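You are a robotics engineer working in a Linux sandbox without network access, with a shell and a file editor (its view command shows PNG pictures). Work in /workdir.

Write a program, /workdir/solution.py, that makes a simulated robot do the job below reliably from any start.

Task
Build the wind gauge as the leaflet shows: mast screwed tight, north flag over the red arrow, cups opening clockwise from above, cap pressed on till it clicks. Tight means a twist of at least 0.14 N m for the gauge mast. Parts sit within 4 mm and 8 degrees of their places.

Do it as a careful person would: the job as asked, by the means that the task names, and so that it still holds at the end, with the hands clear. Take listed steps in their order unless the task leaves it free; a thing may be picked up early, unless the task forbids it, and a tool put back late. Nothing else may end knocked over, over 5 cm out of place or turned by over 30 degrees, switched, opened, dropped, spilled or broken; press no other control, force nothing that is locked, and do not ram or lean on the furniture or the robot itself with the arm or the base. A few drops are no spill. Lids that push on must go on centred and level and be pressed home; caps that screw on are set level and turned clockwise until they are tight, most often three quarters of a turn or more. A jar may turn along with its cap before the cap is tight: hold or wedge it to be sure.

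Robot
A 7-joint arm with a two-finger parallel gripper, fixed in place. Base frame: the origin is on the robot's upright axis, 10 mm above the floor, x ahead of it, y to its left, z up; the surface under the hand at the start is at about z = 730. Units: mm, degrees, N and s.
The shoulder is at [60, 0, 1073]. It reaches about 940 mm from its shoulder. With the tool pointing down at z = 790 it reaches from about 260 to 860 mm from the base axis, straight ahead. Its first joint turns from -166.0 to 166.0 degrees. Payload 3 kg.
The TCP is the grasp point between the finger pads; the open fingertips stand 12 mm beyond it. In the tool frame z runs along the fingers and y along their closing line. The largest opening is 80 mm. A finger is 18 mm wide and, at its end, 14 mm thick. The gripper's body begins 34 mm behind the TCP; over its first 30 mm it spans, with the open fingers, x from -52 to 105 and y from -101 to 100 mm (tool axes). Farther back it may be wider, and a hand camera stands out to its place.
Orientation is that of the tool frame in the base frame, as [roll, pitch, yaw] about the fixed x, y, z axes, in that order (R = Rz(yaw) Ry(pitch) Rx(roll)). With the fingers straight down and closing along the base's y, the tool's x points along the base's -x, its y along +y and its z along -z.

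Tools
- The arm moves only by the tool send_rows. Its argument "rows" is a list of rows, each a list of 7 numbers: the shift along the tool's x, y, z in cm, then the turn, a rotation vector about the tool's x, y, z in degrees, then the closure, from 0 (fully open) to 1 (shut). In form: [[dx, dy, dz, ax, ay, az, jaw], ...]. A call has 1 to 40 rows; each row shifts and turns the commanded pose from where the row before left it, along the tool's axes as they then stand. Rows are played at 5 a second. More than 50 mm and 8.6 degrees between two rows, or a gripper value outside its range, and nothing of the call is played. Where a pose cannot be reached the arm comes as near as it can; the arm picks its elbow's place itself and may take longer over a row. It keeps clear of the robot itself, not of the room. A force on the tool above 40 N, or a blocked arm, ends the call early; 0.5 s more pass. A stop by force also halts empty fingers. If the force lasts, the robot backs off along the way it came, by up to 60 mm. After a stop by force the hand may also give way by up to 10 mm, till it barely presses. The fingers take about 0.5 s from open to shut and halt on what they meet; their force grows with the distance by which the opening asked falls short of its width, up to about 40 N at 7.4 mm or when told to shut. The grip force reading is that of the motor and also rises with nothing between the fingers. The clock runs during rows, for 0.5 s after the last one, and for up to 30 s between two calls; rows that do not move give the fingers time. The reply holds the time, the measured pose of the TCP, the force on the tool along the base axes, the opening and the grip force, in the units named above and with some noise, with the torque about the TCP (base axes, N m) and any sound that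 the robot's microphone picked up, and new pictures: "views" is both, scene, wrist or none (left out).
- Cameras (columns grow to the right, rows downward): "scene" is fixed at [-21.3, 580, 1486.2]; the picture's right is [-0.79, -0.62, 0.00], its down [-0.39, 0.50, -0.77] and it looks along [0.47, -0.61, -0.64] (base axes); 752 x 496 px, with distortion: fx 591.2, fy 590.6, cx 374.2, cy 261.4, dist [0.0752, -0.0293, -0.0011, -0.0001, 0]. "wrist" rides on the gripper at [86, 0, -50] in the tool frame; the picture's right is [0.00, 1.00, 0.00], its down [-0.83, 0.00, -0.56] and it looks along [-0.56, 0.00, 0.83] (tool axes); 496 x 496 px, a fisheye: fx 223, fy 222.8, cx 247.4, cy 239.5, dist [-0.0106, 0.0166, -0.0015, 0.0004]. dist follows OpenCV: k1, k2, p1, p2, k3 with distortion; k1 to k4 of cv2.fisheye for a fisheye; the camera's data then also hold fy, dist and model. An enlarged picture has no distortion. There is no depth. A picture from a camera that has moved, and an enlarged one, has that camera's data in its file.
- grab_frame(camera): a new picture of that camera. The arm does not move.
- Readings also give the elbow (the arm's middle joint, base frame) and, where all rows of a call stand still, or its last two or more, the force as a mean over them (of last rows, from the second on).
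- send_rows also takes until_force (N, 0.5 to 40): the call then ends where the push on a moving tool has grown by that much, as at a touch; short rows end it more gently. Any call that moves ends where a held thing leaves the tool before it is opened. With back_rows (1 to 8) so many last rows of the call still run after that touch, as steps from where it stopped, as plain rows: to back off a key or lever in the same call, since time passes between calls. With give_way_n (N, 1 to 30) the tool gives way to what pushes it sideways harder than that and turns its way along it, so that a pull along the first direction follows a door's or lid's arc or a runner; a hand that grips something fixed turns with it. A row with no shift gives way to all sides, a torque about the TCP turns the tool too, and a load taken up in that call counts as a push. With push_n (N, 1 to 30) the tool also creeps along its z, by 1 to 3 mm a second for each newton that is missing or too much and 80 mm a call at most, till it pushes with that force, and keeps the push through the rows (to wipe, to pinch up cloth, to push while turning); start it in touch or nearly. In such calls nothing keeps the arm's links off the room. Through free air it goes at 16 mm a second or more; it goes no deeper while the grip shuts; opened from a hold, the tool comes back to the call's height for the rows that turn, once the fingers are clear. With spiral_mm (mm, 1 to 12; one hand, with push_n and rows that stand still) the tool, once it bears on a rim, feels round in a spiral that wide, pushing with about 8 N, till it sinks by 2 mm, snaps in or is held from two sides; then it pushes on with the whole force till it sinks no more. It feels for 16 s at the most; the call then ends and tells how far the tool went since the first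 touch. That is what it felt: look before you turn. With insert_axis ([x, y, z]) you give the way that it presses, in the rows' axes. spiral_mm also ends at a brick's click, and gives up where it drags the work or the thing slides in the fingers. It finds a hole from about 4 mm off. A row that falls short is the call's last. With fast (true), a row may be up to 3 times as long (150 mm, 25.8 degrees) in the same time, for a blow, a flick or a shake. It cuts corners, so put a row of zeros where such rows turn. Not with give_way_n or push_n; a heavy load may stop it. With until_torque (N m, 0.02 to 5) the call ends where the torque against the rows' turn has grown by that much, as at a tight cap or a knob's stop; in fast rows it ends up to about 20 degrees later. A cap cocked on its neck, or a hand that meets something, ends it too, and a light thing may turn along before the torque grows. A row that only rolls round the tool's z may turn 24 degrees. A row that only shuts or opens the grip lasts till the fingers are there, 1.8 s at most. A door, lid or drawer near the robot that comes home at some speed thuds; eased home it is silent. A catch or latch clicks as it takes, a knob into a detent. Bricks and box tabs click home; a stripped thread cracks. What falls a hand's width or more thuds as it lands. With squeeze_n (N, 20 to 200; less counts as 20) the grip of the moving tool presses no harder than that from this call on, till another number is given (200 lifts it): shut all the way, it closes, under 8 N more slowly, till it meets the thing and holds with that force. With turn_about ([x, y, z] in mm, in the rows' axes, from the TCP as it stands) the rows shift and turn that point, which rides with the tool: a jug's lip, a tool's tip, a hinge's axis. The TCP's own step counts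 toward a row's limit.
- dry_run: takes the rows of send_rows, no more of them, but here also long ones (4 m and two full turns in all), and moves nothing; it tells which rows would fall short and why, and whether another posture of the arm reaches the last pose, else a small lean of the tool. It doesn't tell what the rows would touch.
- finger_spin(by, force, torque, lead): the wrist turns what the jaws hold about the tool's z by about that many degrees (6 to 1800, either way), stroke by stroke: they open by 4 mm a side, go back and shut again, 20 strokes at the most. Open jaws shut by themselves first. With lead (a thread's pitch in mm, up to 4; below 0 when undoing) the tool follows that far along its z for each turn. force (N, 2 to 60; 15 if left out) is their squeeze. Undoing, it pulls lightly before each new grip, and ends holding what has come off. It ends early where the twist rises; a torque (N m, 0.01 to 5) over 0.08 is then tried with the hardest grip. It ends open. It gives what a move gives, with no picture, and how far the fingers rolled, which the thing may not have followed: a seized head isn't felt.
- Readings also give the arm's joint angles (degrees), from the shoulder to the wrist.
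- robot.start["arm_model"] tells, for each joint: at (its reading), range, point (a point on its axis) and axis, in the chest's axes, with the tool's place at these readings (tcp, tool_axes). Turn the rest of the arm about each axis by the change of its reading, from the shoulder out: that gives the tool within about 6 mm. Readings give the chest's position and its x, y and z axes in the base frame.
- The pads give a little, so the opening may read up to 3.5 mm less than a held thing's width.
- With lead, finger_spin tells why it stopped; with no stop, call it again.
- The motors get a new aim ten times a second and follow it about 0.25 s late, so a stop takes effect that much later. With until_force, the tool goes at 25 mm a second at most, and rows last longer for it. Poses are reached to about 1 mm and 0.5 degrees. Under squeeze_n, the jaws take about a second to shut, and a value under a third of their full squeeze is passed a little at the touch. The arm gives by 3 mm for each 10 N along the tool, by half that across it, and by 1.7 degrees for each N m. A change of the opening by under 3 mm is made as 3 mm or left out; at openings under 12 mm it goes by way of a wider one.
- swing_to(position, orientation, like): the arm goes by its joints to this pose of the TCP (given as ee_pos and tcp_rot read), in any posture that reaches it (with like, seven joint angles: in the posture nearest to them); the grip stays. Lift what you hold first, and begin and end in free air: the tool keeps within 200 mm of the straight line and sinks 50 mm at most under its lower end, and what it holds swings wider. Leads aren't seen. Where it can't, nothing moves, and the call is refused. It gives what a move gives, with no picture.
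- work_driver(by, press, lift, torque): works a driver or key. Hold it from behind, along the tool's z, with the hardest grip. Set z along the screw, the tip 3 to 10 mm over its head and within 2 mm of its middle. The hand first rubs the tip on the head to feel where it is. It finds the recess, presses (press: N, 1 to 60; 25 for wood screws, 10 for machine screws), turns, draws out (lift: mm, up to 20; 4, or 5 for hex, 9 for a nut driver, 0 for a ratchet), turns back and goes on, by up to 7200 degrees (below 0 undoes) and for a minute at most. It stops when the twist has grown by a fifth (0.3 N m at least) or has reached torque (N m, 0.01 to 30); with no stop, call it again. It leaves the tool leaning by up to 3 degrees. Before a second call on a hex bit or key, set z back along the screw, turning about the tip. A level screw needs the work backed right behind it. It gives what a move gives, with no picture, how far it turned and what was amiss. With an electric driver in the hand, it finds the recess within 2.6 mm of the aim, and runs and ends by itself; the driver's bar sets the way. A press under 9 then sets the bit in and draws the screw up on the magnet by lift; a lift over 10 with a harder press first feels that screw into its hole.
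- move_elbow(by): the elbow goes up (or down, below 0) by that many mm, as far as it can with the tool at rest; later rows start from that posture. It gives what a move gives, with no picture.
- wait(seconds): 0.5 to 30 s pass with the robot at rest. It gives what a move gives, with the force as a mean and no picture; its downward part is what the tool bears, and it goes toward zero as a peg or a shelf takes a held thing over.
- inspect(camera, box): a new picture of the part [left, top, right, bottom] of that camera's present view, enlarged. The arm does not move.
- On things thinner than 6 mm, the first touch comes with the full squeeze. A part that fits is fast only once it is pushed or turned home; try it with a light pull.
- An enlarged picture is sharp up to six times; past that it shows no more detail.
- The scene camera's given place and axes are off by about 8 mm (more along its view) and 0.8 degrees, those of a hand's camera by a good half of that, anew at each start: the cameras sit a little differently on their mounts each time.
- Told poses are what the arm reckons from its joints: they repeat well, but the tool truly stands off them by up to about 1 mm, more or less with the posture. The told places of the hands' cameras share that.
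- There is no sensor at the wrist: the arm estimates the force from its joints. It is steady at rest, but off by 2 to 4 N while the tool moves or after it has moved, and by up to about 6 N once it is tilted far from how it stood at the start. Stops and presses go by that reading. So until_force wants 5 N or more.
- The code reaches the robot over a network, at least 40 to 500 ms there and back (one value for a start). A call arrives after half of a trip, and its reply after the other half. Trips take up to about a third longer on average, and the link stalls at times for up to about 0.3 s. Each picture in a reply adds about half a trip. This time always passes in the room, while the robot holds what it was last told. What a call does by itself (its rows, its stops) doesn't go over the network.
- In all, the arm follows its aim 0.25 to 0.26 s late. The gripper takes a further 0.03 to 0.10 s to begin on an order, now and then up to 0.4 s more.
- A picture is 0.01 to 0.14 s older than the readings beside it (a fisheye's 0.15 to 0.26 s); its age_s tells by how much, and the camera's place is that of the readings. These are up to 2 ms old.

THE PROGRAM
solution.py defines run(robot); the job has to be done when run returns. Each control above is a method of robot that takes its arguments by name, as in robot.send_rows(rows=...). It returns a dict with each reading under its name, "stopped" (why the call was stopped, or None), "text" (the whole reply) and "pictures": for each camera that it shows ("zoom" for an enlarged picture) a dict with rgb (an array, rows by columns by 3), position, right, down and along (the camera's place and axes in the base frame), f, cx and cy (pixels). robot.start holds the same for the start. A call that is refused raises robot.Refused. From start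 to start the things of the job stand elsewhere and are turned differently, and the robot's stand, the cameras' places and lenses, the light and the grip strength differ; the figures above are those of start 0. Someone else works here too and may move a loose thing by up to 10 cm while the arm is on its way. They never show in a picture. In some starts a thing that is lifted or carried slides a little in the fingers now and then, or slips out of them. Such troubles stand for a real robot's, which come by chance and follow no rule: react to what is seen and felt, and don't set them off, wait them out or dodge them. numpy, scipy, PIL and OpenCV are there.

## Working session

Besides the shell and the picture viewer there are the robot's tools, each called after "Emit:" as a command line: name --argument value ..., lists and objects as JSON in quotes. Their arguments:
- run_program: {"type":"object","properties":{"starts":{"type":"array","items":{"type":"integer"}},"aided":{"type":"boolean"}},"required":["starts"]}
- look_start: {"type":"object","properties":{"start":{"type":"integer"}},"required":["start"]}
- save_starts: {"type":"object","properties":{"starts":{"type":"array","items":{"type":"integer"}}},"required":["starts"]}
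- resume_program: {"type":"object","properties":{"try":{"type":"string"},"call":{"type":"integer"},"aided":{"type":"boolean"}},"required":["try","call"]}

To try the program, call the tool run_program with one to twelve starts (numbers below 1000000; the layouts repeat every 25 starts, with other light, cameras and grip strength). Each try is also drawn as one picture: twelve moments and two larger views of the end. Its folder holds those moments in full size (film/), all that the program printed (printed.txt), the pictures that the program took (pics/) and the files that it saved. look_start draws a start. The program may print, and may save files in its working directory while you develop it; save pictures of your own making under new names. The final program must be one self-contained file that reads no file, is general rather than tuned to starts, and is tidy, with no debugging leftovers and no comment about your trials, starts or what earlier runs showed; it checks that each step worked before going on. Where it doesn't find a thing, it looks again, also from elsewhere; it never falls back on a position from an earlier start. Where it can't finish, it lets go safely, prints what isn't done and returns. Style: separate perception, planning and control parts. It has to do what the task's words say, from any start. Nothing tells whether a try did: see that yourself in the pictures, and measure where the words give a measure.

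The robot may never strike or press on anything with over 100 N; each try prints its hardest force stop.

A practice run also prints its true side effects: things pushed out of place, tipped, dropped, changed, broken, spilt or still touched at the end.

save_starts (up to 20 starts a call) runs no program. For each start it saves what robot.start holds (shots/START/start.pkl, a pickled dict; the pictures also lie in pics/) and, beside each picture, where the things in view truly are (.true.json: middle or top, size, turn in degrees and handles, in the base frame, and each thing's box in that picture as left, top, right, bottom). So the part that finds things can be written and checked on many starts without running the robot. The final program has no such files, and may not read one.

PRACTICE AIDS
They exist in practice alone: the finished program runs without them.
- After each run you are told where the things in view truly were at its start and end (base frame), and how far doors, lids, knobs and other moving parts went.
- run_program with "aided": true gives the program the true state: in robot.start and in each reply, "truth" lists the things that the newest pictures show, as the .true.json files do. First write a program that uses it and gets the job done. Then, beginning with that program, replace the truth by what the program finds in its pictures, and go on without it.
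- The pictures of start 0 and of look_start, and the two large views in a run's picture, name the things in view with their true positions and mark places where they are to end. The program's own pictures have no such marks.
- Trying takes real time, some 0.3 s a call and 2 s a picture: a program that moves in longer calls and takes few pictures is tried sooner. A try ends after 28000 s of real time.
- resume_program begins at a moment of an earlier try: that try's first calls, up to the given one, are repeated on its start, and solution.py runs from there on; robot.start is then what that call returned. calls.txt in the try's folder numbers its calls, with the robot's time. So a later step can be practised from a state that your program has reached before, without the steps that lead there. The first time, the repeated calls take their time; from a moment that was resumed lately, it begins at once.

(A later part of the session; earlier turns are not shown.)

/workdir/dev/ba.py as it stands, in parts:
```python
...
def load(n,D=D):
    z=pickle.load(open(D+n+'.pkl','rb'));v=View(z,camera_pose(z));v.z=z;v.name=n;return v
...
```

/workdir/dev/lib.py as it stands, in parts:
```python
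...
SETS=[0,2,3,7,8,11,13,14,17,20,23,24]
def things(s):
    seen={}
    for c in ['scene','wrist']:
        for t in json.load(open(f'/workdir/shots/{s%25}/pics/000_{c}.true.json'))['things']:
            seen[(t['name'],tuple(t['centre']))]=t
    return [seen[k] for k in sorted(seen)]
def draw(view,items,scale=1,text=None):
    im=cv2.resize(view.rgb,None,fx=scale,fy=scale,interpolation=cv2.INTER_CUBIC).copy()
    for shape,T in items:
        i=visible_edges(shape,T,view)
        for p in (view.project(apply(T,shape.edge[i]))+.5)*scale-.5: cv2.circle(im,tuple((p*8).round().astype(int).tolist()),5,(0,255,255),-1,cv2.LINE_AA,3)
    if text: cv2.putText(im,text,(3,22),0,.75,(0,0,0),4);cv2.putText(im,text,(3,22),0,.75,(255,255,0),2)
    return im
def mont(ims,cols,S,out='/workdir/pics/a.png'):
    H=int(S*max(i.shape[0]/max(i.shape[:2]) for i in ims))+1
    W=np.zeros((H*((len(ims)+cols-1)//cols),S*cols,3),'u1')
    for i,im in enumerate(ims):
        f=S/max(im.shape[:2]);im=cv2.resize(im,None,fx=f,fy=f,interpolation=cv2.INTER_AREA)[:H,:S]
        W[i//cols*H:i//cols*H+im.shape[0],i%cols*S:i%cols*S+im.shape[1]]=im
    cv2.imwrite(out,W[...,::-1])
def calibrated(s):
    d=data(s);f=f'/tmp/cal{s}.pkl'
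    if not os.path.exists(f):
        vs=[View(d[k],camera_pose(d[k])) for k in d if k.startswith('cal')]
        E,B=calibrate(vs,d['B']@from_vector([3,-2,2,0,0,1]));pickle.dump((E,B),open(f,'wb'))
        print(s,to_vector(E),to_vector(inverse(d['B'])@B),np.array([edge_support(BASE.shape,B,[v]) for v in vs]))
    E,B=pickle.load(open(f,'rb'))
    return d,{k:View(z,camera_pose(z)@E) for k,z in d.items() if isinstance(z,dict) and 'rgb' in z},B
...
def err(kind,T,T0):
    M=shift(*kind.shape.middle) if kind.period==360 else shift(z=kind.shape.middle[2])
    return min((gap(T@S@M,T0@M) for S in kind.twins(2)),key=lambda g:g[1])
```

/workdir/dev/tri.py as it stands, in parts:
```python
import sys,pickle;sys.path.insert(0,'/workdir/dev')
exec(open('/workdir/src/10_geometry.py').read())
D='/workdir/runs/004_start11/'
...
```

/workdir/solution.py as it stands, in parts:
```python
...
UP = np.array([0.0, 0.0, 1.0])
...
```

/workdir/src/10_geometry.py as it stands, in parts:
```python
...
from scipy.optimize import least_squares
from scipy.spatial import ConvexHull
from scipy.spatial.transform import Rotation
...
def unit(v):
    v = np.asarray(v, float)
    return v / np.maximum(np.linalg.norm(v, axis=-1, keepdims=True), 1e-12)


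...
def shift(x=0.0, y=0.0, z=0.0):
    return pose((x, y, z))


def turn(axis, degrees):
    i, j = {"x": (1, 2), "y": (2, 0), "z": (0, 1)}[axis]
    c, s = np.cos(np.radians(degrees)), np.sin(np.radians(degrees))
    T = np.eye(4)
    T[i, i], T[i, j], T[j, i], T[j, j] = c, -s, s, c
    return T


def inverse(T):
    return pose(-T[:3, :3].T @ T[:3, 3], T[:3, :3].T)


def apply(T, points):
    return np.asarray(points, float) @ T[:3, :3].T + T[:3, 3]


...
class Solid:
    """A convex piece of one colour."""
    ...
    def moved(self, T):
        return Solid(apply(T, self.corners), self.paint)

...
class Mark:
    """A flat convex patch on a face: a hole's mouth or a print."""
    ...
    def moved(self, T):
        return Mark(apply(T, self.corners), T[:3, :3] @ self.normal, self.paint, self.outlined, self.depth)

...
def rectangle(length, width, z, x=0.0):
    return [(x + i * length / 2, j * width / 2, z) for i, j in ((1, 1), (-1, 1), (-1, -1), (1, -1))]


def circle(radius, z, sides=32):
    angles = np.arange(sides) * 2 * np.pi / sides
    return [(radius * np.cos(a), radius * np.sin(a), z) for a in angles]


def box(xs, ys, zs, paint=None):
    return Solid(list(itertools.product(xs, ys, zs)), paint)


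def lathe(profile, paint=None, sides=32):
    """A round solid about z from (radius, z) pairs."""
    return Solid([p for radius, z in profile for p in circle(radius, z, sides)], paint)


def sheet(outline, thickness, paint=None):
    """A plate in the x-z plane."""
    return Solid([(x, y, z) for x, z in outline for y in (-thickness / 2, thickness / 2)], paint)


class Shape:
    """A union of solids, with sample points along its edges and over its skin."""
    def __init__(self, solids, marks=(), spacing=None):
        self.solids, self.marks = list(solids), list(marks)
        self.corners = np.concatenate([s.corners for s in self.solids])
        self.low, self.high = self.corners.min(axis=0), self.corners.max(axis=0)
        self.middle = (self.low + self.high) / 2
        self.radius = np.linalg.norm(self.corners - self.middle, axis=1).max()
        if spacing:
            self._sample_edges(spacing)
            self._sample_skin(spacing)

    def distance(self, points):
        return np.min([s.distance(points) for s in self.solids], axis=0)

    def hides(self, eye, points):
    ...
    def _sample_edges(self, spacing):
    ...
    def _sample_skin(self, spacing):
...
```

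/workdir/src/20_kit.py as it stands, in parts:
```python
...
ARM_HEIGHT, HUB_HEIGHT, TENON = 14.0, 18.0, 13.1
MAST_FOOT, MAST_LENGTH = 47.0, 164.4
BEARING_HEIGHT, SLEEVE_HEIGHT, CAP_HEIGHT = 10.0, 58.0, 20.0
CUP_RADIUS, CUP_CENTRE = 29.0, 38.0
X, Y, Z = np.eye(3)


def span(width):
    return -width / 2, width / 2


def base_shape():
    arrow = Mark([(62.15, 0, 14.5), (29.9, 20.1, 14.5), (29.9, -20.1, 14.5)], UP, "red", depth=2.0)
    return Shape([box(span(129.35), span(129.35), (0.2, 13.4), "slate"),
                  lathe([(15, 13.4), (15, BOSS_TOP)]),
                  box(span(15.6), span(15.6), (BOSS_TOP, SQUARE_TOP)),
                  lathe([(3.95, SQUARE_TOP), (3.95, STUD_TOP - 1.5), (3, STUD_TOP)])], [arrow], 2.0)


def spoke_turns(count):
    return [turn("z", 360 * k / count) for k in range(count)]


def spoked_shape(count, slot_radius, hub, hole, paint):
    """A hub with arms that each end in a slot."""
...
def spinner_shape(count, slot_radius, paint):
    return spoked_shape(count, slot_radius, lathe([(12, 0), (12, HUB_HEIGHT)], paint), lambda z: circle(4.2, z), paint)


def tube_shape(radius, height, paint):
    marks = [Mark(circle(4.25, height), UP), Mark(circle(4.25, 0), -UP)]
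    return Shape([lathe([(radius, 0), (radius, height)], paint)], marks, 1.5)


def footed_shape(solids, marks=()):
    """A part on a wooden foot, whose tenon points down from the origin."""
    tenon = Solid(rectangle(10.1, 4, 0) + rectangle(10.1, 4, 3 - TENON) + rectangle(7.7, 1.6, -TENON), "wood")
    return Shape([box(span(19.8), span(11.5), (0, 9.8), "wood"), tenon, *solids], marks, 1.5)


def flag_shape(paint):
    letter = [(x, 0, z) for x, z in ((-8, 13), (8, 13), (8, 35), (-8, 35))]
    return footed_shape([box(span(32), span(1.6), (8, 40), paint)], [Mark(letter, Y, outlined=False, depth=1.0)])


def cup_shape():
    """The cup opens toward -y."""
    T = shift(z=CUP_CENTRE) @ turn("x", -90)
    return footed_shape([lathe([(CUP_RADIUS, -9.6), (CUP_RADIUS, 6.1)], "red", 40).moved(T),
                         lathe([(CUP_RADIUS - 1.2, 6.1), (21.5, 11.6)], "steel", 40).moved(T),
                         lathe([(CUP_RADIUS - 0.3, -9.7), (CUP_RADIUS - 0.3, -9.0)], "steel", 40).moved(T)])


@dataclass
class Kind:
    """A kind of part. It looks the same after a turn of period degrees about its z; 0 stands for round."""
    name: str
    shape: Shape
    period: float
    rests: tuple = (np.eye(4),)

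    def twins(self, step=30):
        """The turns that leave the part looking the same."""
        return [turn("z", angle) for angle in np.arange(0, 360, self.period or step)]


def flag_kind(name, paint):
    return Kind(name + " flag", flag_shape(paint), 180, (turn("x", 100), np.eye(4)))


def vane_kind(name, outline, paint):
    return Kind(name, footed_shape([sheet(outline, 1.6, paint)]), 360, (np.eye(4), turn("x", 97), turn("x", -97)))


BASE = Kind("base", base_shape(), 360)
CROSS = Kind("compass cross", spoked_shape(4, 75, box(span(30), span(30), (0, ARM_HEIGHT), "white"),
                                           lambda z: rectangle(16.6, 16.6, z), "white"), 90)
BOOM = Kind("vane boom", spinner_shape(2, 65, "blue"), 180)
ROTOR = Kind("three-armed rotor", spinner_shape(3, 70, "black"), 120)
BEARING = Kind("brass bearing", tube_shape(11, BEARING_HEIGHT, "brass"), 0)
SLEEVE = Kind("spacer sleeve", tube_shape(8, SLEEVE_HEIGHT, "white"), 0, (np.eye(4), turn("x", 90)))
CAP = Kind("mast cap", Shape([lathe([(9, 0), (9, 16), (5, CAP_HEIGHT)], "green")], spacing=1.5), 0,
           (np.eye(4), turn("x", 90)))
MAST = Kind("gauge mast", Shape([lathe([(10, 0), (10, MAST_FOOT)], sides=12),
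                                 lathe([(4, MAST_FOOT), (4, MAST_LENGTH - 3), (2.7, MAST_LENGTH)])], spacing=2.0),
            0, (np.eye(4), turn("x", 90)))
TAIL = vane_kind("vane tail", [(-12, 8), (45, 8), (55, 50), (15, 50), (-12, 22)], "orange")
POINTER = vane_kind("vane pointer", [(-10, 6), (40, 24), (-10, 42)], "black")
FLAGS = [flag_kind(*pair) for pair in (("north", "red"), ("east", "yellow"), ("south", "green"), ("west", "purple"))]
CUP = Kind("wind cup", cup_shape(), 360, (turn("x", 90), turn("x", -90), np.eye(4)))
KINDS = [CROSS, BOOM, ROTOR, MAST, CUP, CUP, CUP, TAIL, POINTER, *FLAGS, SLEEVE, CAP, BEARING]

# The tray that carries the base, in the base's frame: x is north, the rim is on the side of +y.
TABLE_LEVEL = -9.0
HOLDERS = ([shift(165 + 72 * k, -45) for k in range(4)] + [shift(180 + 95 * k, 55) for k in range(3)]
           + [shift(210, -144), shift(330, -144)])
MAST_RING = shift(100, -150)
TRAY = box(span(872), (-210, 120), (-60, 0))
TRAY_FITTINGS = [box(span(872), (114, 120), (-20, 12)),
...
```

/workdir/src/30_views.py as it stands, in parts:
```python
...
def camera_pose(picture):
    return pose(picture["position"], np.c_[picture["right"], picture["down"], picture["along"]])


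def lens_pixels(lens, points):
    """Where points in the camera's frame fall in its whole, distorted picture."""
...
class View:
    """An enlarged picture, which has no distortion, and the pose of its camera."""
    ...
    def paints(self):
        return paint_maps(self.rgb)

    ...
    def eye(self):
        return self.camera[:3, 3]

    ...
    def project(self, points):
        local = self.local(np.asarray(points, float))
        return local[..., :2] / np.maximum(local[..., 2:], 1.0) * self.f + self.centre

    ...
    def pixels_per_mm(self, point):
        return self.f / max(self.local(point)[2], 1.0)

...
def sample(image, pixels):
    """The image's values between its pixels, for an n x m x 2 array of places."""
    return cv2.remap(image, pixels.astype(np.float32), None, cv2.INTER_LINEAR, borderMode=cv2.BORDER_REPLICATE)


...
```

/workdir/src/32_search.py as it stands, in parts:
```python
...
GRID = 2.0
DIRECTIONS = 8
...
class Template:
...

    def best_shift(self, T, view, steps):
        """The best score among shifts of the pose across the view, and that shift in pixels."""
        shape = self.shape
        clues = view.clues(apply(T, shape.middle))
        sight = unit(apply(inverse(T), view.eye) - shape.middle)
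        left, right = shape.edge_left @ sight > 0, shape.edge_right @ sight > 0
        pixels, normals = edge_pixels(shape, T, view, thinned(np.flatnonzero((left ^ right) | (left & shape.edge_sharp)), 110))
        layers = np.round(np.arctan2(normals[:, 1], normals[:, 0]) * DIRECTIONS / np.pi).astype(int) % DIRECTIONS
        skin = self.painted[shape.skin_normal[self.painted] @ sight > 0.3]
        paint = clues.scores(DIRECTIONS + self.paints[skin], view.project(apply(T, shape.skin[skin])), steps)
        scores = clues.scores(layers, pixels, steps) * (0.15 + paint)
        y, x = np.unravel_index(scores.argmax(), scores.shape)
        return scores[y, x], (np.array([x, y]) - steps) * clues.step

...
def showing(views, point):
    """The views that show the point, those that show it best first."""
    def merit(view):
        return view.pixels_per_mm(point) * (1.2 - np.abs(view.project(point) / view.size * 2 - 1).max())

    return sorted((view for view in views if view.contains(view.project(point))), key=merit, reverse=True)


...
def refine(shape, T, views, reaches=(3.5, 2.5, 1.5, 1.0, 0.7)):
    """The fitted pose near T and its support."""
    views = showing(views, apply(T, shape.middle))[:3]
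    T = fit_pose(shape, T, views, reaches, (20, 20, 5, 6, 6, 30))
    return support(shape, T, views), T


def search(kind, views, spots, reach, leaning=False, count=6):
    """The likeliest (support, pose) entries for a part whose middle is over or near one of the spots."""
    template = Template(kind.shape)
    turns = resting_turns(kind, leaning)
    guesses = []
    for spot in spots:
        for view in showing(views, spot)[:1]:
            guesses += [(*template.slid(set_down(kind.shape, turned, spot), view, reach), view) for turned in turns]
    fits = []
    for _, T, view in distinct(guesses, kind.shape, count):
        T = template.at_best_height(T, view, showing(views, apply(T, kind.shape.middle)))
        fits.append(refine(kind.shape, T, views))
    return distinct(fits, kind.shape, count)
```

View /workdir/pics/a.png

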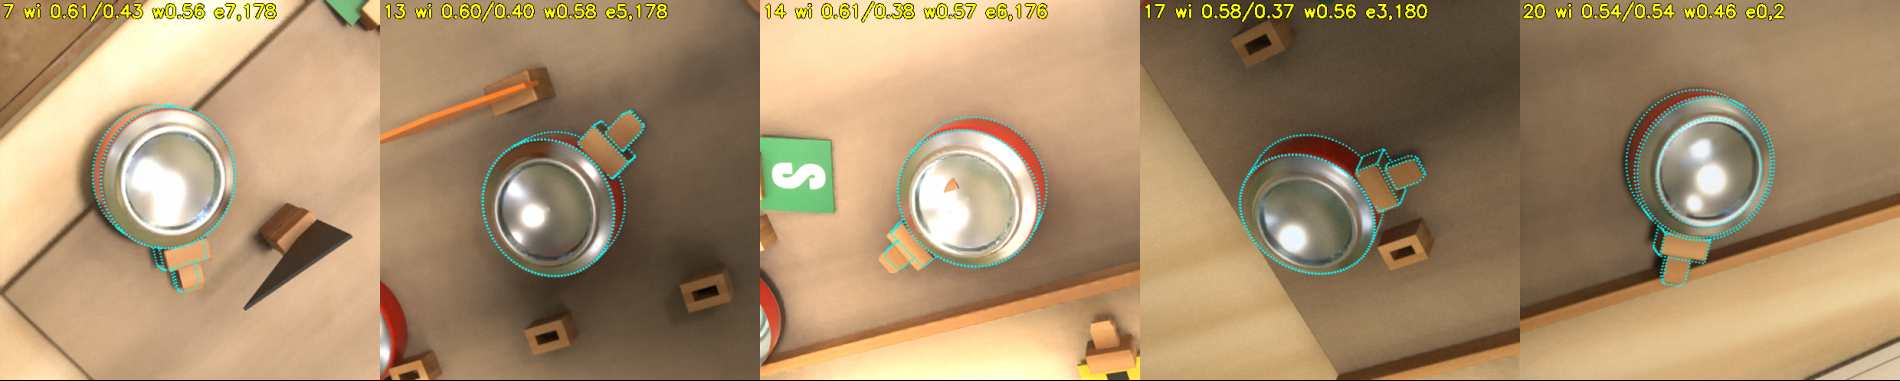

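```bash
cd /workdir && cat > /tmp/c.py <<'EOF'
exec(open('/workdir/dev/lib.py').read())
truth=pickle.load(open('/workdir/dev/truth.pkl','rb'))
ims=[]
for s in SETS:
    d,V,B=calibrated(s)
    for n,T,sc,c in truth[s]:
        if n=='wind cup':
            v=showing(list(V.values()),c)[0];m=apply(T,[0,0,38]);u=v.project(m);r=v.pixels_per_mm(c)*38
            im=cv2.resize(cv2.getRectSubPix(v.rgb,(int(2*r),int(2*r)),tuple(u)),(300,300),interpolation=cv2.INTER_CUBIC)
            cv2.putText(im,'%d %s z%.1f'%(s,'UP' if T[2,1]<0 else 'dn',m[2]-B[2,3]),(2,20),0,.7,(0,0,255),2);ims.append((T[2,1],im))
mont([i for _,i in sorted(ims,key=lambda e:e[0])],9,210)
EOF
python3 /tmp/c.py
```

```text
(no output)
```

View /workdir/pics/a.png

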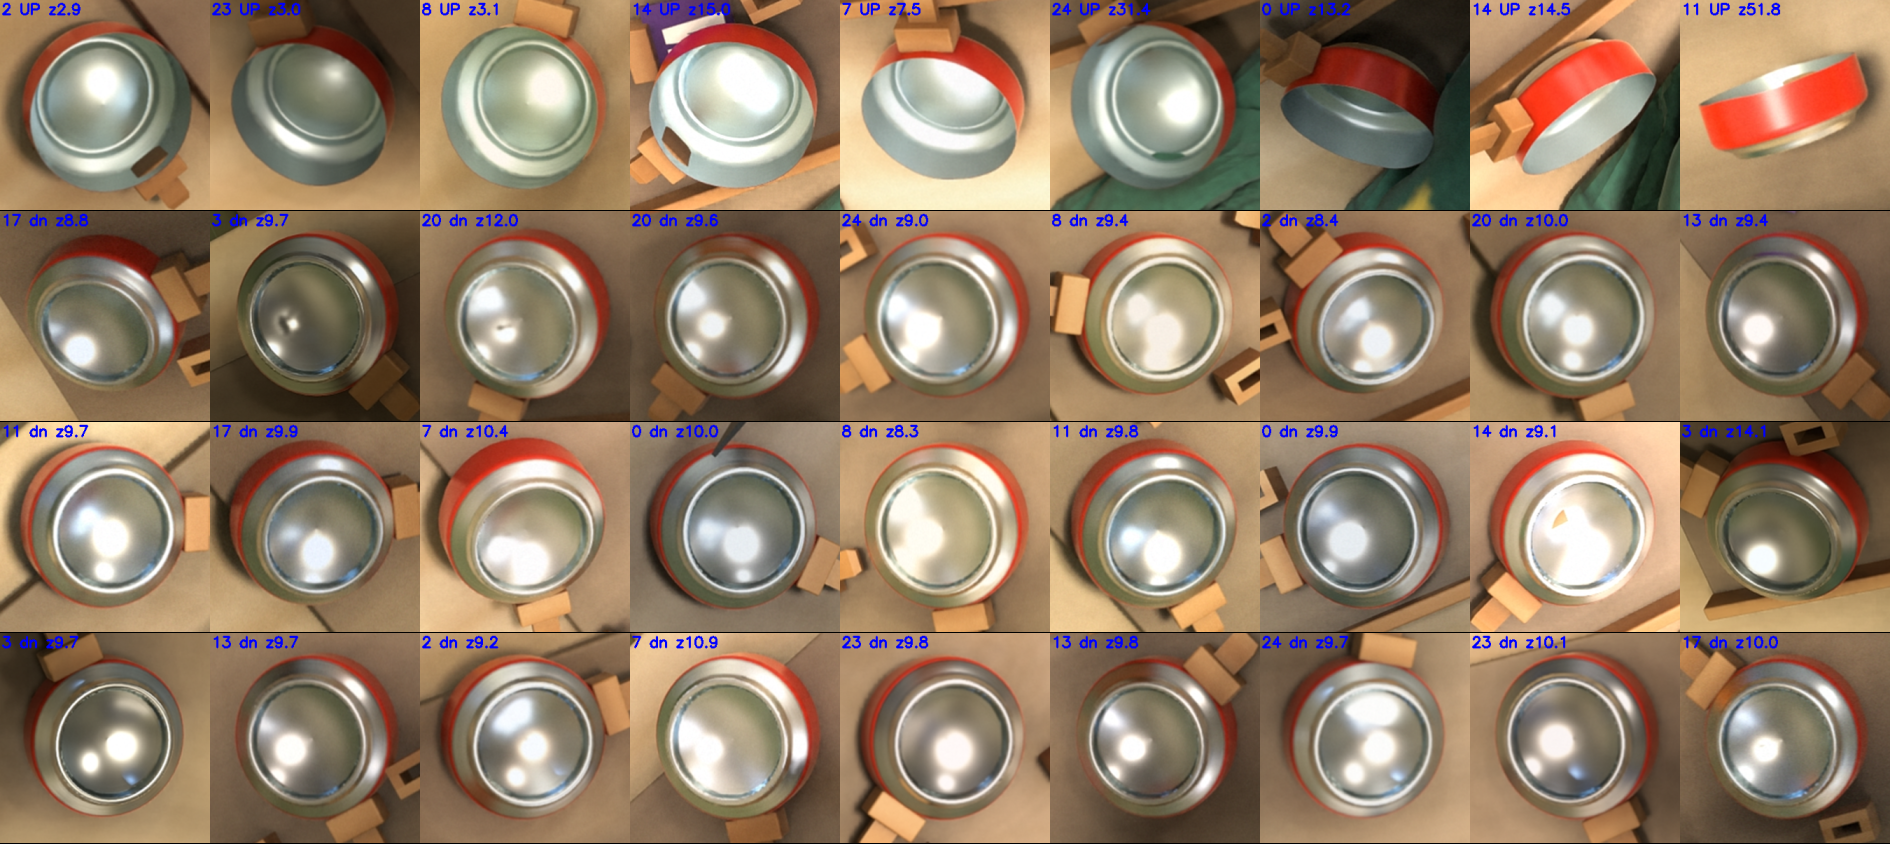

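```bash
cd /workdir && python3 - <<'EOF'
s=open('/workdir/src/32_search.py').read()
s=s.replace('''def search(kind,''','''def ring_evidence(T, views):
    """How clearly the views show the ring in a cup's bottom where this pose puts it."""
    radii, angles = np.meshgrid(np.arange(17.0, 23.5, 0.3), np.radians(np.arange(0, 360, 6)))
    ring = np.stack([radii * np.cos(angles), np.full_like(radii, 10.6), CUP_CENTRE + radii * np.sin(angles)], axis=-1)
    offsets = [(x, 0, z) for x, z in itertools.product(np.linspace(-1.2, 1.2, 5), repeat=2)]

    def roundness(view, offset):
        slopes = np.diff(sample(view.tone, view.project(apply(T, ring + offset))).mean(axis=2), axis=1)
        return np.linalg.norm(np.mean(slopes / (np.linalg.norm(slopes, axis=1, keepdims=True) + 4), axis=0))

    return float(np.mean([max(roundness(view, offset) for offset in offsets) for view in views]))


def right_side_up(fit, views):
    """A cup's outline is nearly the same either way round; the ring in its bottom tells which way it faces."""
    views = showing(views, apply(fit[1], CUP.shape.middle))[:3]
    other = refine(CUP.shape, fit[1] @ shift(y=-2) @ turn("z", 180), views)
    return max(fit, other, key=lambda entry: entry[0] + ring_evidence(entry[1], views)) if views else fit


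def search(kind,''')
s=s.replace('''        fits.append(refine(kind.shape, T, views))
''','''        fit = refine(kind.shape, T, views)
        fits.append(right_side_up(fit, views) if kind is CUP and fit[0] > 0.3 else fit)
''')
open('/workdir/src/32_search.py','w').write(s)
EOF
cat > /tmp/c.py <<'EOF'
exec(open('/workdir/dev/lib.py').read())
truth=pickle.load(open('/workdir/dev/truth.pkl','rb'))
for s in SETS:
    d,V,B=calibrated(s);o=[]
    for n,T,sc,c in truth[s]:
        if n=='wind cup':
          for pre in ('near','sur'):
            vs=showing([v for k,v in V.items() if k.startswith(pre)],c)[:2]
            a=refine(CUP.shape,T,vs);b=refine(CUP.shape,T@shift(y=-2)@turn('z',180),vs)
            o.append('%.2f/%.2f'%(ring_evidence(a[1],vs),ring_evidence(b[1],vs))+(' (%+.2f)'%(a[0]-b[0])))
          o.append('U|' if T[2,1]<0 else '|')
    print(s,*o)
EOF
python3 /tmp/c.py
```

```text
0 0.80/0.27 (+0.04) 0.62/0.28 (+0.02) | 0.79/0.32 (+0.09) 0.52/0.35 (-0.01) | 0.27/0.30 (+0.38) 0.16/0.34 (+0.11) U|
2 0.71/0.22 (+0.04) 0.61/0.28 (+0.02) | 0.63/0.26 (+0.04) 0.49/0.29 (+0.02) | 0.69/0.36 (+0.20) 0.42/0.40 (+0.15) U|
3 0.80/0.36 (+0.02) 0.81/0.30 (+0.01) | 0.70/0.23 (-0.01) 0.46/0.18 (-0.01) | 0.63/0.15 (+0.01) 0.56/0.20 (-0.02) |
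7 0.73/0.25 (+0.10) 0.62/0.27 (-0.06) | 0.39/0.18 (+0.39) 0.37/0.15 (+0.19) U| 0.64/0.27 (+0.01) 0.37/0.20 (-0.05) |
8 0.75/0.25 (+0.06) 0.55/0.24 (-0.01) | 0.79/0.34 (+0.28) 0.52/0.41 (+0.13) U| 0.76/0.22 (+0.11) 0.54/0.23 (+0.03) |
11 0.77/0.25 (-0.03) 0.56/0.38 (-0.06) | 0.18/0.13 (+0.15) 0.18/0.36 (+0.19) U| 0.70/0.30 (+0.11) 0.55/0.25 (-0.04) |
13 0.78/0.31 (+0.04) 0.78/0.59 (+0.02) | 0.77/0.27 (+0.05) 0.70/0.42 (+0.02) | 0.78/0.27 (+0.07) 0.73/0.28 (+0.00) |
14 0.64/0.24 (+0.09) 0.54/0.29 (+0.01) | 0.54/0.25 (+0.33) 0.52/0.35 (+0.14) U| 0.28/0.26 (+0.36) 0.25/0.30 (+0.20) U|
17 0.73/0.29 (+0.06) 0.63/0.26 (-0.02) | 0.68/0.32 (-0.05) 0.47/0.25 (-0.05) | 0.56/0.23 (-0.01) 0.49/0.23 (-0.01) |
20 0.79/0.30 (+0.08) 0.65/0.30 (-0.04) | 0.73/0.25 (+0.08) 0.39/0.26 (+0.00) | 0.64/0.31 (+0.01) 0.38/0.36 (+0.02) |
23 0.80/0.33 (+0.11) 0.77/0.43 (-0.04) | 0.81/0.28 (+0.06) 0.75/0.47 (+0.05) | 0.57/0.28 (+0.28) 0.40/0.34 (+0.17) U|
24 0.77/0.37 (+0.01) 0.69/0.26 (+0.04) | 0.77/0.26 (+0.09) 0.51/0.42 (+0.01) | 0.72/0.35 (+0.27) 0.35/0.35 (+0.13) U|
```

```bash
cd /workdir && python3 - <<'EOF'
s=open('/workdir/src/32_search.py').read()
s=s.replace('''    return float(np.mean([max(roundness(view, offset) for offset in offsets) for view in views]))
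''','''    facing = [view for view in views if abs(unit(view.eye - T[:3, 3]) @ T[:3, 1]) > 0.55]
    return sum(max(roundness(view, offset) for offset in offsets) for view in facing) / max(len(facing), 1)
''')
s=s.replace('''    def best_shift(self''','''    def may_show(self, view, spot, reach):
        """Whether the view has edges and the shape's main paint near the spot."""
        clues = view.clues(spot)
        x, y = (view.project(spot + 10 * UP) / clues.step).astype(int) + clues.BORDER
        steps = int((reach + 10) / GRID)
        window = clues.maps[:, y - steps:y + steps + 1, x - steps:x + steps + 1]
        likely = window[:DIRECTIONS].max(axis=0) > 100
        if len(self.painted):
            likely &= window[DIRECTIONS + np.bincount(self.paints[self.painted]).argmax()] > 100
        return likely.sum() >= 6

    def best_shift(self''')
s=s.replace('''        for view in showing(views, spot)[:1]:
            guesses +=''','''        for view in showing(views, spot)[:1]:
            if template.may_show(view, spot, reach):
                guesses +=''')
open('/workdir/src/32_search.py','w').write(s)
EOF
cat > /tmp/t.py <<'EOF'
exec(open('/workdir/dev/lib.py').read())
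truth=pickle.load(open('/workdir/dev/truth.pkl','rb'))
from multiprocessing import Pool
def job(s):
    ims=[]
    d,V,B=calibrated(s);o=[];vs=[v for k,v in V.items() if k[:3]=='sur'];t=time.time()
    spots=apply(B,[(x,y,0) for x in range(-490,500,70) for y in range(-210,200,70)])
    for kind in KINDS[:5]+KINDS[7:]:
        r=search(kind,vs,spots,38,count=12 if kind is CUP else 6)
        Ts=[e[1] for e in truth[s] if e[0]==kind.name];good=[]
        for T0 in Ts:
            g=[(sc,err(kind,T,T0)) for sc,T in r if err(kind,T,T0)[0]<25]
            good.append('%.2f%s'%(g[0][0],'' if g[0][1][0]<3 and g[0][1][1]<8 else '(%d,%d)'%g[0][1]) if g else 'MISS')
        bad=[(sc,T) for sc,T in r if all(err(kind,T,T0)[0]>=25 for T0 in Ts)]
        o.append('%s %s/%.2f'%(kind.name.split()[0 if 'flag' in kind.name else -1][:3],','.join(good),bad[0][0] if bad else 0))
        if bad and bad[0][0]>.38: ims.append(draw(showing(vs,bad[0][1][:3,3])[0],[(kind.shape,bad[0][1])],1,f'{s} {kind.name}'))
    print(s,' '.join(o).replace('0.','.'),'%.0fs'%(time.time()-t));return ims
ims=sum(Pool(2).map(job,SETS),[])
if ims: mont(ims[:8],4,480)
EOF
time python3 /tmp/t.py
```

```text
real	1m39.814s
user	3m13.616s
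sys	0m0.469s
```

```bash
cd /workdir && time python3 -u /tmp/t.py
```

```text
3 cro .80/.39 boo .81/.00 rot .75/.25 mas MISS/.42 cup .72,.67(3,4),.63(4,6)/.00 tai .56/.49 poi .56/.39 nor .71(5,1)/.43 eas .73/.37 sou .72/.30 wes .63/.33 sle .61(11,2)/.48 cap .78(5,1)/.47 bea .73(4,1)/.42 17s
0 cro .74/.25 boo .79/.00 rot .74/.00 mas MISS/.44 cup .68(4,3),.62(21,149),MISS/.00 tai .45(8,3)/.30 poi .50/.35 nor .69(4,1)/.34 eas .37(3,26)/.18 sou .67/.29 wes .60/.31 sle .64/.53 cap .66/.44 bea .71/.40 18s
2 cro .63/.19 boo .69/.19 rot .62/.16 mas MISS/.46 cup MISS,.58,.73/.00 tai .65(7,0)/.40 poi .49(14,2)/.48 nor .45(4,28)/.39 eas .74/.38 sou .71/.23 wes .61(3,1)/.33 sle MISS/.51 cap MISS/.39 bea MISS/.40 15s
7 cro .78/.21 boo .92/.24 rot .48/.18 mas MISS/.42 cup .59(23,164),.81,.71/.00 tai .65(5,3)/.41 poi .61(15,1)/.49 nor .50(11,19)/.39 eas .55/.28 sou .81(11,2)/.45 wes .69/.32 sle MISS/.53 cap .96/.51 bea .84/.33 16s
8 cro .77/.20 boo .78(4,0)/.21 rot .78/.17 mas MISS/.43 cup .71,.76(3,3),MISS/.00 tai .63/.43 poi .64/.53 nor .81/.23 eas .63/.53 sou .75/.34 wes .60(3,14)/.39 sle MISS/.76 cap .97/.00 bea .80/.33 15s
13 cro .78/.25 boo .77(4,0)/.22 rot .78/.22 mas MISS/.44 cup .62,.64,.62/.00 tai .64/.38 poi .57(3,0)/.45 nor .56(6,20)/.36 eas .80/.20 sou .76/.32 wes .78/.09 sle MISS/.62 cap .87/.38 bea .74/.40 16s
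11 cro .80/.31 boo .81/.35 rot .75/.19 mas MISS/.41 cup .61(21,143),.73,.63(11,43)/.00 tai .60(8,3)/.42 poi .61/.43 nor .83/.38 eas .64(3,0)/.39 sou .79/.38 wes .79/.39 sle MISS/.64 cap .80/.40 bea .78/.38 16s
14 cro .81/.23 boo .92/.34 rot .83/.26 mas MISS/.59 cup .74,.80,MISS/.00 tai .61(6,3)/.41 poi .64/.39 nor .45(1,14)/.33 eas .65/.21 sou .78/.30 wes .31(13,100)/.32 sle MISS/.59 cap .96/.42 bea .85/.38 16s
17 cro .76/.29 boo .82/.17 rot .83/.24 mas MISS/.53 cup .70,.62(7,2),.63/.00 tai .62(8,2)/.35 poi .69(3,0)/.58 nor .74/.41 eas .56(1,10)/.29 sou .76/.41 wes .80/.31 sle .63/.52 cap MISS/.46 bea .84/.40 15s
23 cro .70/.28 boo .85/.23 rot .72/.17 mas MISS/.51 cup .64,.72(5,5),.72(3,2)/.00 tai .69(11,1)/.36 poi .55(16,5)/.41 nor .62(12,1)/.45 eas .77/.49 sou .75/.37 wes .71/.35 sle MISS/.50 cap .91/.49 bea .78/.37 17s
20 cro .74(5,0)/.35 boo .77/.20 rot .52/.20 mas MISS/.49 cup .64(3,3),.57(13,179),.52/.00 tai .61(10,4)/.32 poi .48(6,2)/.43 nor .61/.39 eas .67/.36 sou .60(3,2)/.36 wes .64(9,0)/.27 sle .74(5,5)/.59 cap .77/.40 bea .75(3,1)/.34 17s
24 cro .77/.27 boo .78/.20 rot .76/.25 mas MISS/.50 cup .66,.62(10,4),.70/.00 tai .69(5,0)/.33 poi .60/.48 nor .70/.37 eas .77/.52 sou .72/.24 wes .75/.32 sle MISS/.57 cap .91/.45 bea .80/.41 17s
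real	1m40.012s
user	3m14.060s
sys	0m0.514s
```

View /workdir/pics/a.png

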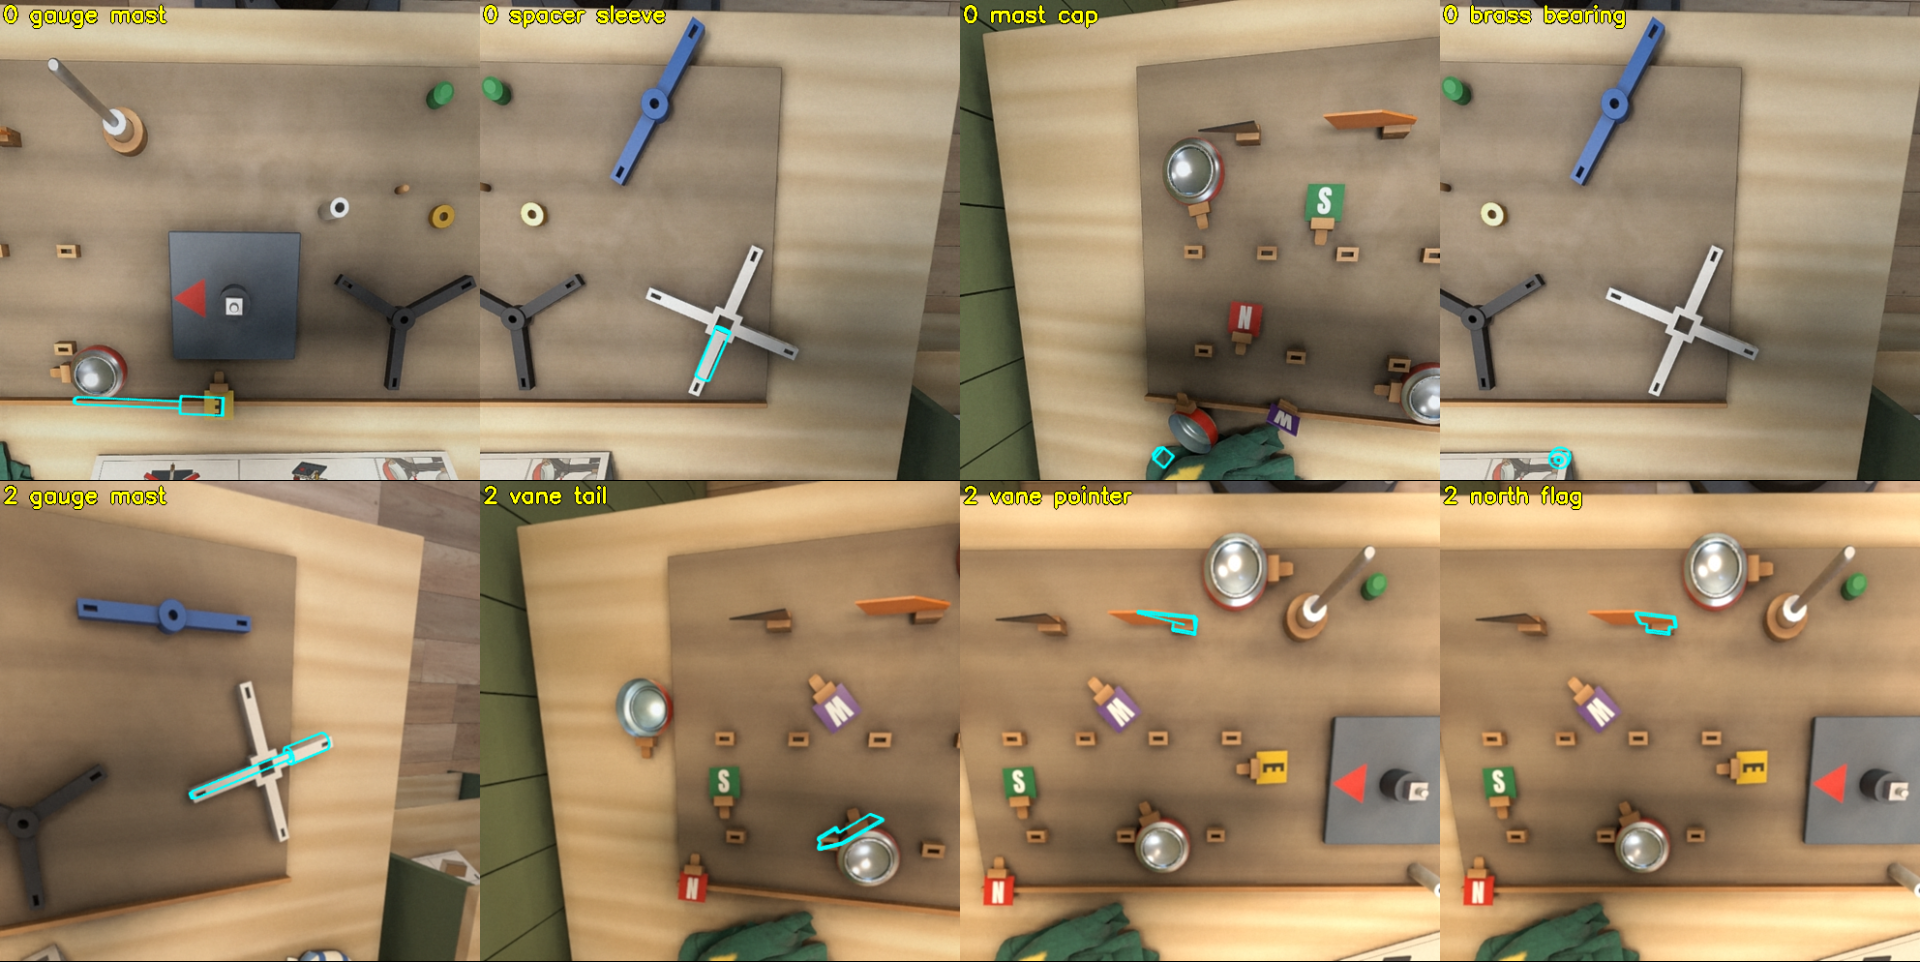

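```bash
cd /workdir && python3 - <<'EOF'
s=open('src/10_geometry.py').read()
s=s.replace('''        if spacing:
            self._sample_edges(spacing)
            self._sample_skin(spacing)

    def distance(self, points):
        return np.min([s.distance(points) for s in self.solids], axis=0)
''','''        self._planes = np.concatenate([s.planes for s in self.solids])
        ends = np.cumsum([len(s.planes) for s in self.solids])
        self._faces = [slice(end - len(s.planes), end) for s, end in zip(self.solids, ends)]
        if spacing:
            self._sample_edges(spacing)
            self._sample_skin(spacing)

    def distance(self, points):
        """A lower bound of the distance to each point; below 0 inside."""
        heights = self._planes[:, :3] @ points.T + self._planes[:, 3:]
        return np.min([heights[faces].max(axis=0) for faces in self._faces], axis=0)

    @functools.cached_property
    def cloud(self):
        """Points a few mm apart all over the shape."""
        points = np.r_[self.corners, self.edge, self.skin]
        return points[np.unique(np.floor(points / 3.5), axis=0, return_index=True)[1]]
''')
open('src/10_geometry.py','w').write(s)

s=open('src/20_kit.py').read()
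a=s.index('@dataclass\nclass Kind');b=s.index('# The tray that carries')
s=s[:a]+'''@dataclass
class Hold:
    """Two opposite sides of a part that the pads can take.

    The pads close along the frame's y. In its x-z plane, patch is where they may
    touch, and each anchor is a place for their middle: (x, z, cost).
    """
    frame: np.ndarray
    width: float
    patch: np.ndarray
    anchors: list
    squeeze: float = 200.0


def patch(xs, zs):
    return np.array(list(itertools.product(*(np.arange(low, high + 0.01, 0.5 if xs[0] == xs[1] else 2) for low, high in (xs, zs)))))


def arm_holds(count, length):
    anchors = [(x, 7, 0.5 + (x - 28) / 25) for x in np.linspace(28, length - 9, 4)]
    return [Hold(T, 12.0, patch((16, length), (0, ARM_HEIGHT)), anchors) for T in spoke_turns(count)]


def round_holds(radius, heights, anchors, frame=np.eye(4)):
    return [Hold(frame @ turn("z", angle), 2 * radius, patch((0, 0), heights), [(0, z, cost) for z, cost in anchors])
            for angle in range(0, 180, 15)]


def foot_holds():
    return [Hold(turn("z", 90), 20.0, patch((-5, 5), (0, 8)), [(0, -2.5, 1.0)]),
            Hold(turn("z", 90), 10.0, patch((-2, 2), (-10, 0)), [(0, -10.5, 2.0)])]


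@dataclass(eq=False)
class Kind:
    """A kind of part.

    It looks the same after a turn of period degrees about its z; 0 stands for round.
    rests are the ways in which it usually lies, falls those after a tumble.
    """
    name: str
    shape: Shape
    period: float
    holds: list = ()
    rests: tuple = (np.eye(4),)
    falls: tuple = ()

    def twins(self, step=30):
        """The turns that leave the part looking the same."""
        return [turn("z", angle) for angle in np.arange(0, 360, self.period or step)]


def flag_kind(name, paint):
    edges = Hold(turn("z", 90), 32.0, patch((0, 0), (8, 40)), [(0, 18, 0.5), (0, 24, 0.5), (0, 30, 0.5), (0, 35, 0.5)], 20.0)
    faces = Hold(np.eye(4), 1.6, patch((-16, 16), (12, 40)), [(0, 30, 0)])
    return Kind(name + " flag", flag_shape(paint), 180, [edges, faces, *foot_holds()], (turn("x", 100), np.eye(4)))


def vane_kind(name, outline, paint, anchors):
    faces = Hold(np.eye(4), 1.6, patch((-8, 20), (16, 32)), anchors)
    return Kind(name, footed_shape([sheet(outline, 1.6, paint)]), 360, [faces, *foot_holds()],
                falls=(turn("x", 97), turn("x", -97)))


ON_SIDE, UPSIDE_DOWN = turn("x", 90), turn("x", 180)
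BASE = Kind("base", base_shape(), 360)
CROSS = Kind("compass cross",
             spoked_shape(4, CROSS_REACH, box(span(30), span(30), (0, ARM_HEIGHT), "white"),
                          lambda z: rectangle(16.6, 16.6, z), "white"), 90,
             [Hold(turn("z", angle), 42.4, patch((0, 0), (0, ARM_HEIGHT)), [(0, 7, 0)]) for angle in (45, 135)]
             + arm_holds(4, CROSS_REACH + 9))
BOOM = Kind("vane boom", spinner_shape(2, BOOM_REACH, "blue"), 180, arm_holds(2, BOOM_REACH + 9), falls=(UPSIDE_DOWN,))
ROTOR = Kind("three-armed rotor", spinner_shape(3, ROTOR_REACH, "black"), 120, arm_holds(3, ROTOR_REACH + 9),
             falls=(UPSIDE_DOWN,))
BEARING = Kind("brass bearing", tube_shape(11, BEARING_HEIGHT, "brass"), 0,
               round_holds(11, (0, BEARING_HEIGHT), [(5, 0)]), falls=(ON_SIDE,))
SLEEVE = Kind("spacer sleeve", tube_shape(8, SLEEVE_HEIGHT, "white"), 0,
              round_holds(8, (0, SLEEVE_HEIGHT), [(57, 0), (50, 0)]), falls=(ON_SIDE,))
CAP = Kind("mast cap", Shape([lathe([(9, 0), (9, 16), (5, CAP_HEIGHT)], "green")], [Mark(circle(4.1, 0), -UP)], 1.5), 0,
           round_holds(9, (0, 16), [(10, 0), (15, 0.3)]), falls=(ON_SIDE, UPSIDE_DOWN))
MAST = Kind("gauge mast", Shape([lathe([(10, 0), (10, MAST_FOOT)], sides=12),
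                                 lathe([(4, MAST_FOOT), (4, MAST_LENGTH - 3), (2.7, MAST_LENGTH)])], spacing=2.0), 0,
            round_holds(4, (MAST_FOOT, MAST_LENGTH - 3), [(MAST_LENGTH - 20, 0)]), falls=(turn("x", 93),))
TAIL = vane_kind("vane tail", [(-12, 8), (45, 8), (55, 50), (15, 50), (-12, 22)], "orange", [(3, 25, 0)])
POINTER = vane_kind("vane pointer", [(-10, 6), (40, 24), (-10, 42)], "black", [(1, 24, 0)])
FLAGS = [flag_kind(*pair) for pair in (("north", "red"), ("east", "yellow"), ("south", "green"), ("west", "purple"))]
CUP = Kind("wind cup", cup_shape(), 360,
           round_holds(CUP_RADIUS, (-9.6, 6.1), [(-2, 0)], CUP_AXIS) + foot_holds(), (ON_SIDE, turn("x", -90), np.eye(4)))
KINDS = [CROSS, BOOM, ROTOR, MAST, TAIL, POINTER, CUP, CUP, CUP, *FLAGS, SLEEVE, CAP, BEARING]

'''+s[b:]
s=s.replace('''X, Y, Z = np.eye(3)
''','''CROSS_REACH, BOOM_REACH, ROTOR_REACH = 75.0, 65.0, 70.0
CUP_AXIS = shift(z=CUP_CENTRE) @ turn("x", -90)
''').replace('Mark(letter, Y,','Mark(letter, (0, 1, 0),')
s=s.replace('''    T = shift(z=CUP_CENTRE) @ turn("x", -90)
''','').replace(', 40).moved(T)',', 40).moved(CUP_AXIS)')
s=s[:s.index('TRAY = box')]+'''FITTINGS = [(Shape([box(span(109), (114, 120), (0, 12))], spacing=3.0), shift(109 * (k - 3.5))) for k in range(8)]
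FITTINGS += [(Shape([lathe([(3, 0), (3, 20)], sides=8)], spacing=2.0), shift(-160, -105)),
             (Shape([lathe([(18, 0), (18, 20.5)], sides=16)], spacing=2.0), MAST_RING)]
FITTINGS += [(Shape([box(span(18), span(12), (0, ARM_HEIGHT))], spacing=2.0), T) for T in HOLDERS]
GROUND = [box(span(872), (-210, 120), (-60, 0)), box(span(130), span(130), (-60, 14)),
          box(span(1200), (-255, 600), (-90, TABLE_LEVEL))]
# Beyond the bench's end and behind the work there are other things, which the hand stays away from.
KEEP_OUT = [box((600, 900), (-900, 900), (-100, 900)), box(span(1300), (215, 700), (-100, 40))]
# Loose parts may be anywhere in this layer, so the hand only moves slowly in it.
CLUTTER = box(span(1200), (-255, 600), (-90, 55))
'''
open('src/20_kit.py','w').write(s)
EOF
cat > src/42_world.py <<'EOF'


# =============================================================================
# Planning: what is where, and how near the hand comes to it
# =============================================================================

def tapered(*levels):
    """A solid from rectangles (z, xs, ys)."""
    return Solid([(x, y, z) for z, xs, ys in levels for x in xs for y in ys])


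@functools.lru_cache(maxsize=None)
def hand_shape(opening):
    """The hand in the tool frame. All but the fingers are a few mm too large, to keep them farther from things."""
    h = opening / 2
    finger = [tapered((12, span(13), (h, h + 12)), (9.5, span(18), (h, h + 14)), (-6, span(18), (h, h + 15))),
              tapered((-6, span(18), (h + 3, h + 15)), (-23, span(21), (h + 10, h + 27)), (-36, span(21), (h + 10, h + 27)))]
    body = tapered((-33, span(35), span(204)), (-41, span(45), span(210)), (-100, span(68), span(210)), (-128, span(68), span(210)))
    camera = box((64, 109), span(50), (-93, -30))
    bracket = tapered((-87, (25, 30), span(40)), (-100, (25, 85), span(40)), (-66, (80, 85), span(40)))
    connector = box((-55, -20), span(38), (-88, -41))
    wrist = lathe([(50, -108), (54, -250)], sides=12)
    pilot = box((-70, 70), (20, 92), (-155, -109))
    return Shape(finger + [piece.moved(turn("z", 180)) for piece in finger] + [body, camera, bracket, connector, wrist, pilot])


@dataclass(eq=False)
class Part:
    """One of the kit's parts. Its pose is None while it is held or lost; seat is where it sits on its carrier."""
    kind: Kind
    pose: np.ndarray = None
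    mounted: bool = False
    carrier: "Part" = None
    seat: np.ndarray = None

    @property
    def middle(self):
        return apply(self.pose, self.kind.shape.middle)


class World:
    """What is known of the bench."""

    def __init__(self, base):
        self.base = base
        self.parts = [Part(kind) for kind in KINDS]
        self.leaflet = None

    def part(self, kind):
        return next(part for part in self.parts if part.kind is kind)

    def move(self, part, T):
        """Notes a part's pose, and with it those of the parts that it carries."""
        part.pose = T
        for other in self.parts:
            if other.carrier is part:
                other.pose = T @ other.seat

    def bodies(self, without=()):
        """The shape and pose of everything on the tray."""
        bodies = [(BASE.shape, self.base)] + [(shape, self.base @ T) for shape, T in FITTINGS]
        return bodies + [(p.kind.shape, p.pose) for p in self.parts if p.pose is not None and p not in without]

    def obstacles(self, without=(), cluttered=False):
        blocks = GROUND + KEEP_OUT + [CLUTTER] * cluttered
        leaflet = LEAFLET_NEAREST if self.leaflet is None else inverse(self.base) @ self.leaflet
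        blocks = [block.moved(self.base) for block in blocks + [LEAFLET_BULK.solids[0].moved(leaflet)]]
        clouds = [apply(T, shape.cloud) for shape, T in self.bodies(without)]
        return Obstacles(Shape(blocks), clouds + [apply(self.base @ leaflet, LEAFLET_BULK.edge)])


class Obstacles:
    """Large convex blocks, and clouds of points for the small things."""

    def __init__(self, blocks, clouds):
        self.blocks, self.clouds = blocks, clouds
        self.lows = np.array([cloud.min(axis=0) for cloud in clouds])
        self.highs = np.array([cloud.max(axis=0) for cloud in clouds])

    def points_within(self, low, high):
        near = np.flatnonzero(np.all((self.lows < high) & (self.highs > low), axis=1))
        return np.concatenate([self.clouds[k] for k in near]) if len(near) else np.zeros((0, 3))

    def clearance(self, shape, T, enough):
        """How far the shape at this pose stays from everything, up to enough."""
        corners = apply(T, shape.corners)
        least = min(enough, self.blocks.distance(corners).min())
        points = self.points_within(corners.min(axis=0) - enough, corners.max(axis=0) + enough)
        local = T[:3, :3].T @ (points - T[:3, 3]).T
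        near = np.all((local > shape.low[:, None] - enough) & (local < shape.high[:, None] + enough), axis=0)
        return min(least, shape.distance(local[:, near].T).min()) if near.any() else least

    def ball_clearance(self, centres, radius, enough):
        least = min(enough, self.blocks.distance(centres).min() - radius)
        points = self.points_within(centres.min(axis=0) - radius - enough, centres.max(axis=0) + radius + enough)
        return min(least, cdist(centres, points[::3]).min() - radius) if len(points) else least
EOF
sed -i 's/^from scipy.spatial import ConvexHull/from scipy.spatial import ConvexHull\nfrom scipy.spatial.distance import cdist/' src/10_geometry.py
cat > /tmp/c.py <<'EOF'
exec(open('/workdir/dev/lib.py').read())
def scene_view(c):
    u,v=np.meshgrid(np.arange(752.),np.arange(496.));f=c['f']
    px=lens_pixels(c,np.c_[(u.ravel()-c['cx']),(v.ravel()-c['cy']),u.ravel()*0+f]).reshape(496,752,2)
    return View(dict(c,rgb=sample(c['rgb'],px)),camera_pose(c))
ims=[]
for s in (0,3,14,11):
    d,V,B=calibrated(s);v=scene_view(d['start']['pictures']['scene'])
    L=Shape([box(span(420),(0,2),(0,297),'white').moved(turn('x',-20))],spacing=6)
    ims.append(draw(v,[(L,B@shift(-15,190,-9)),(BASE.shape,B)],1.3))
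mont(ims,2,900)
EOF
python3 /tmp/c.py
```

```text
(no output)
```

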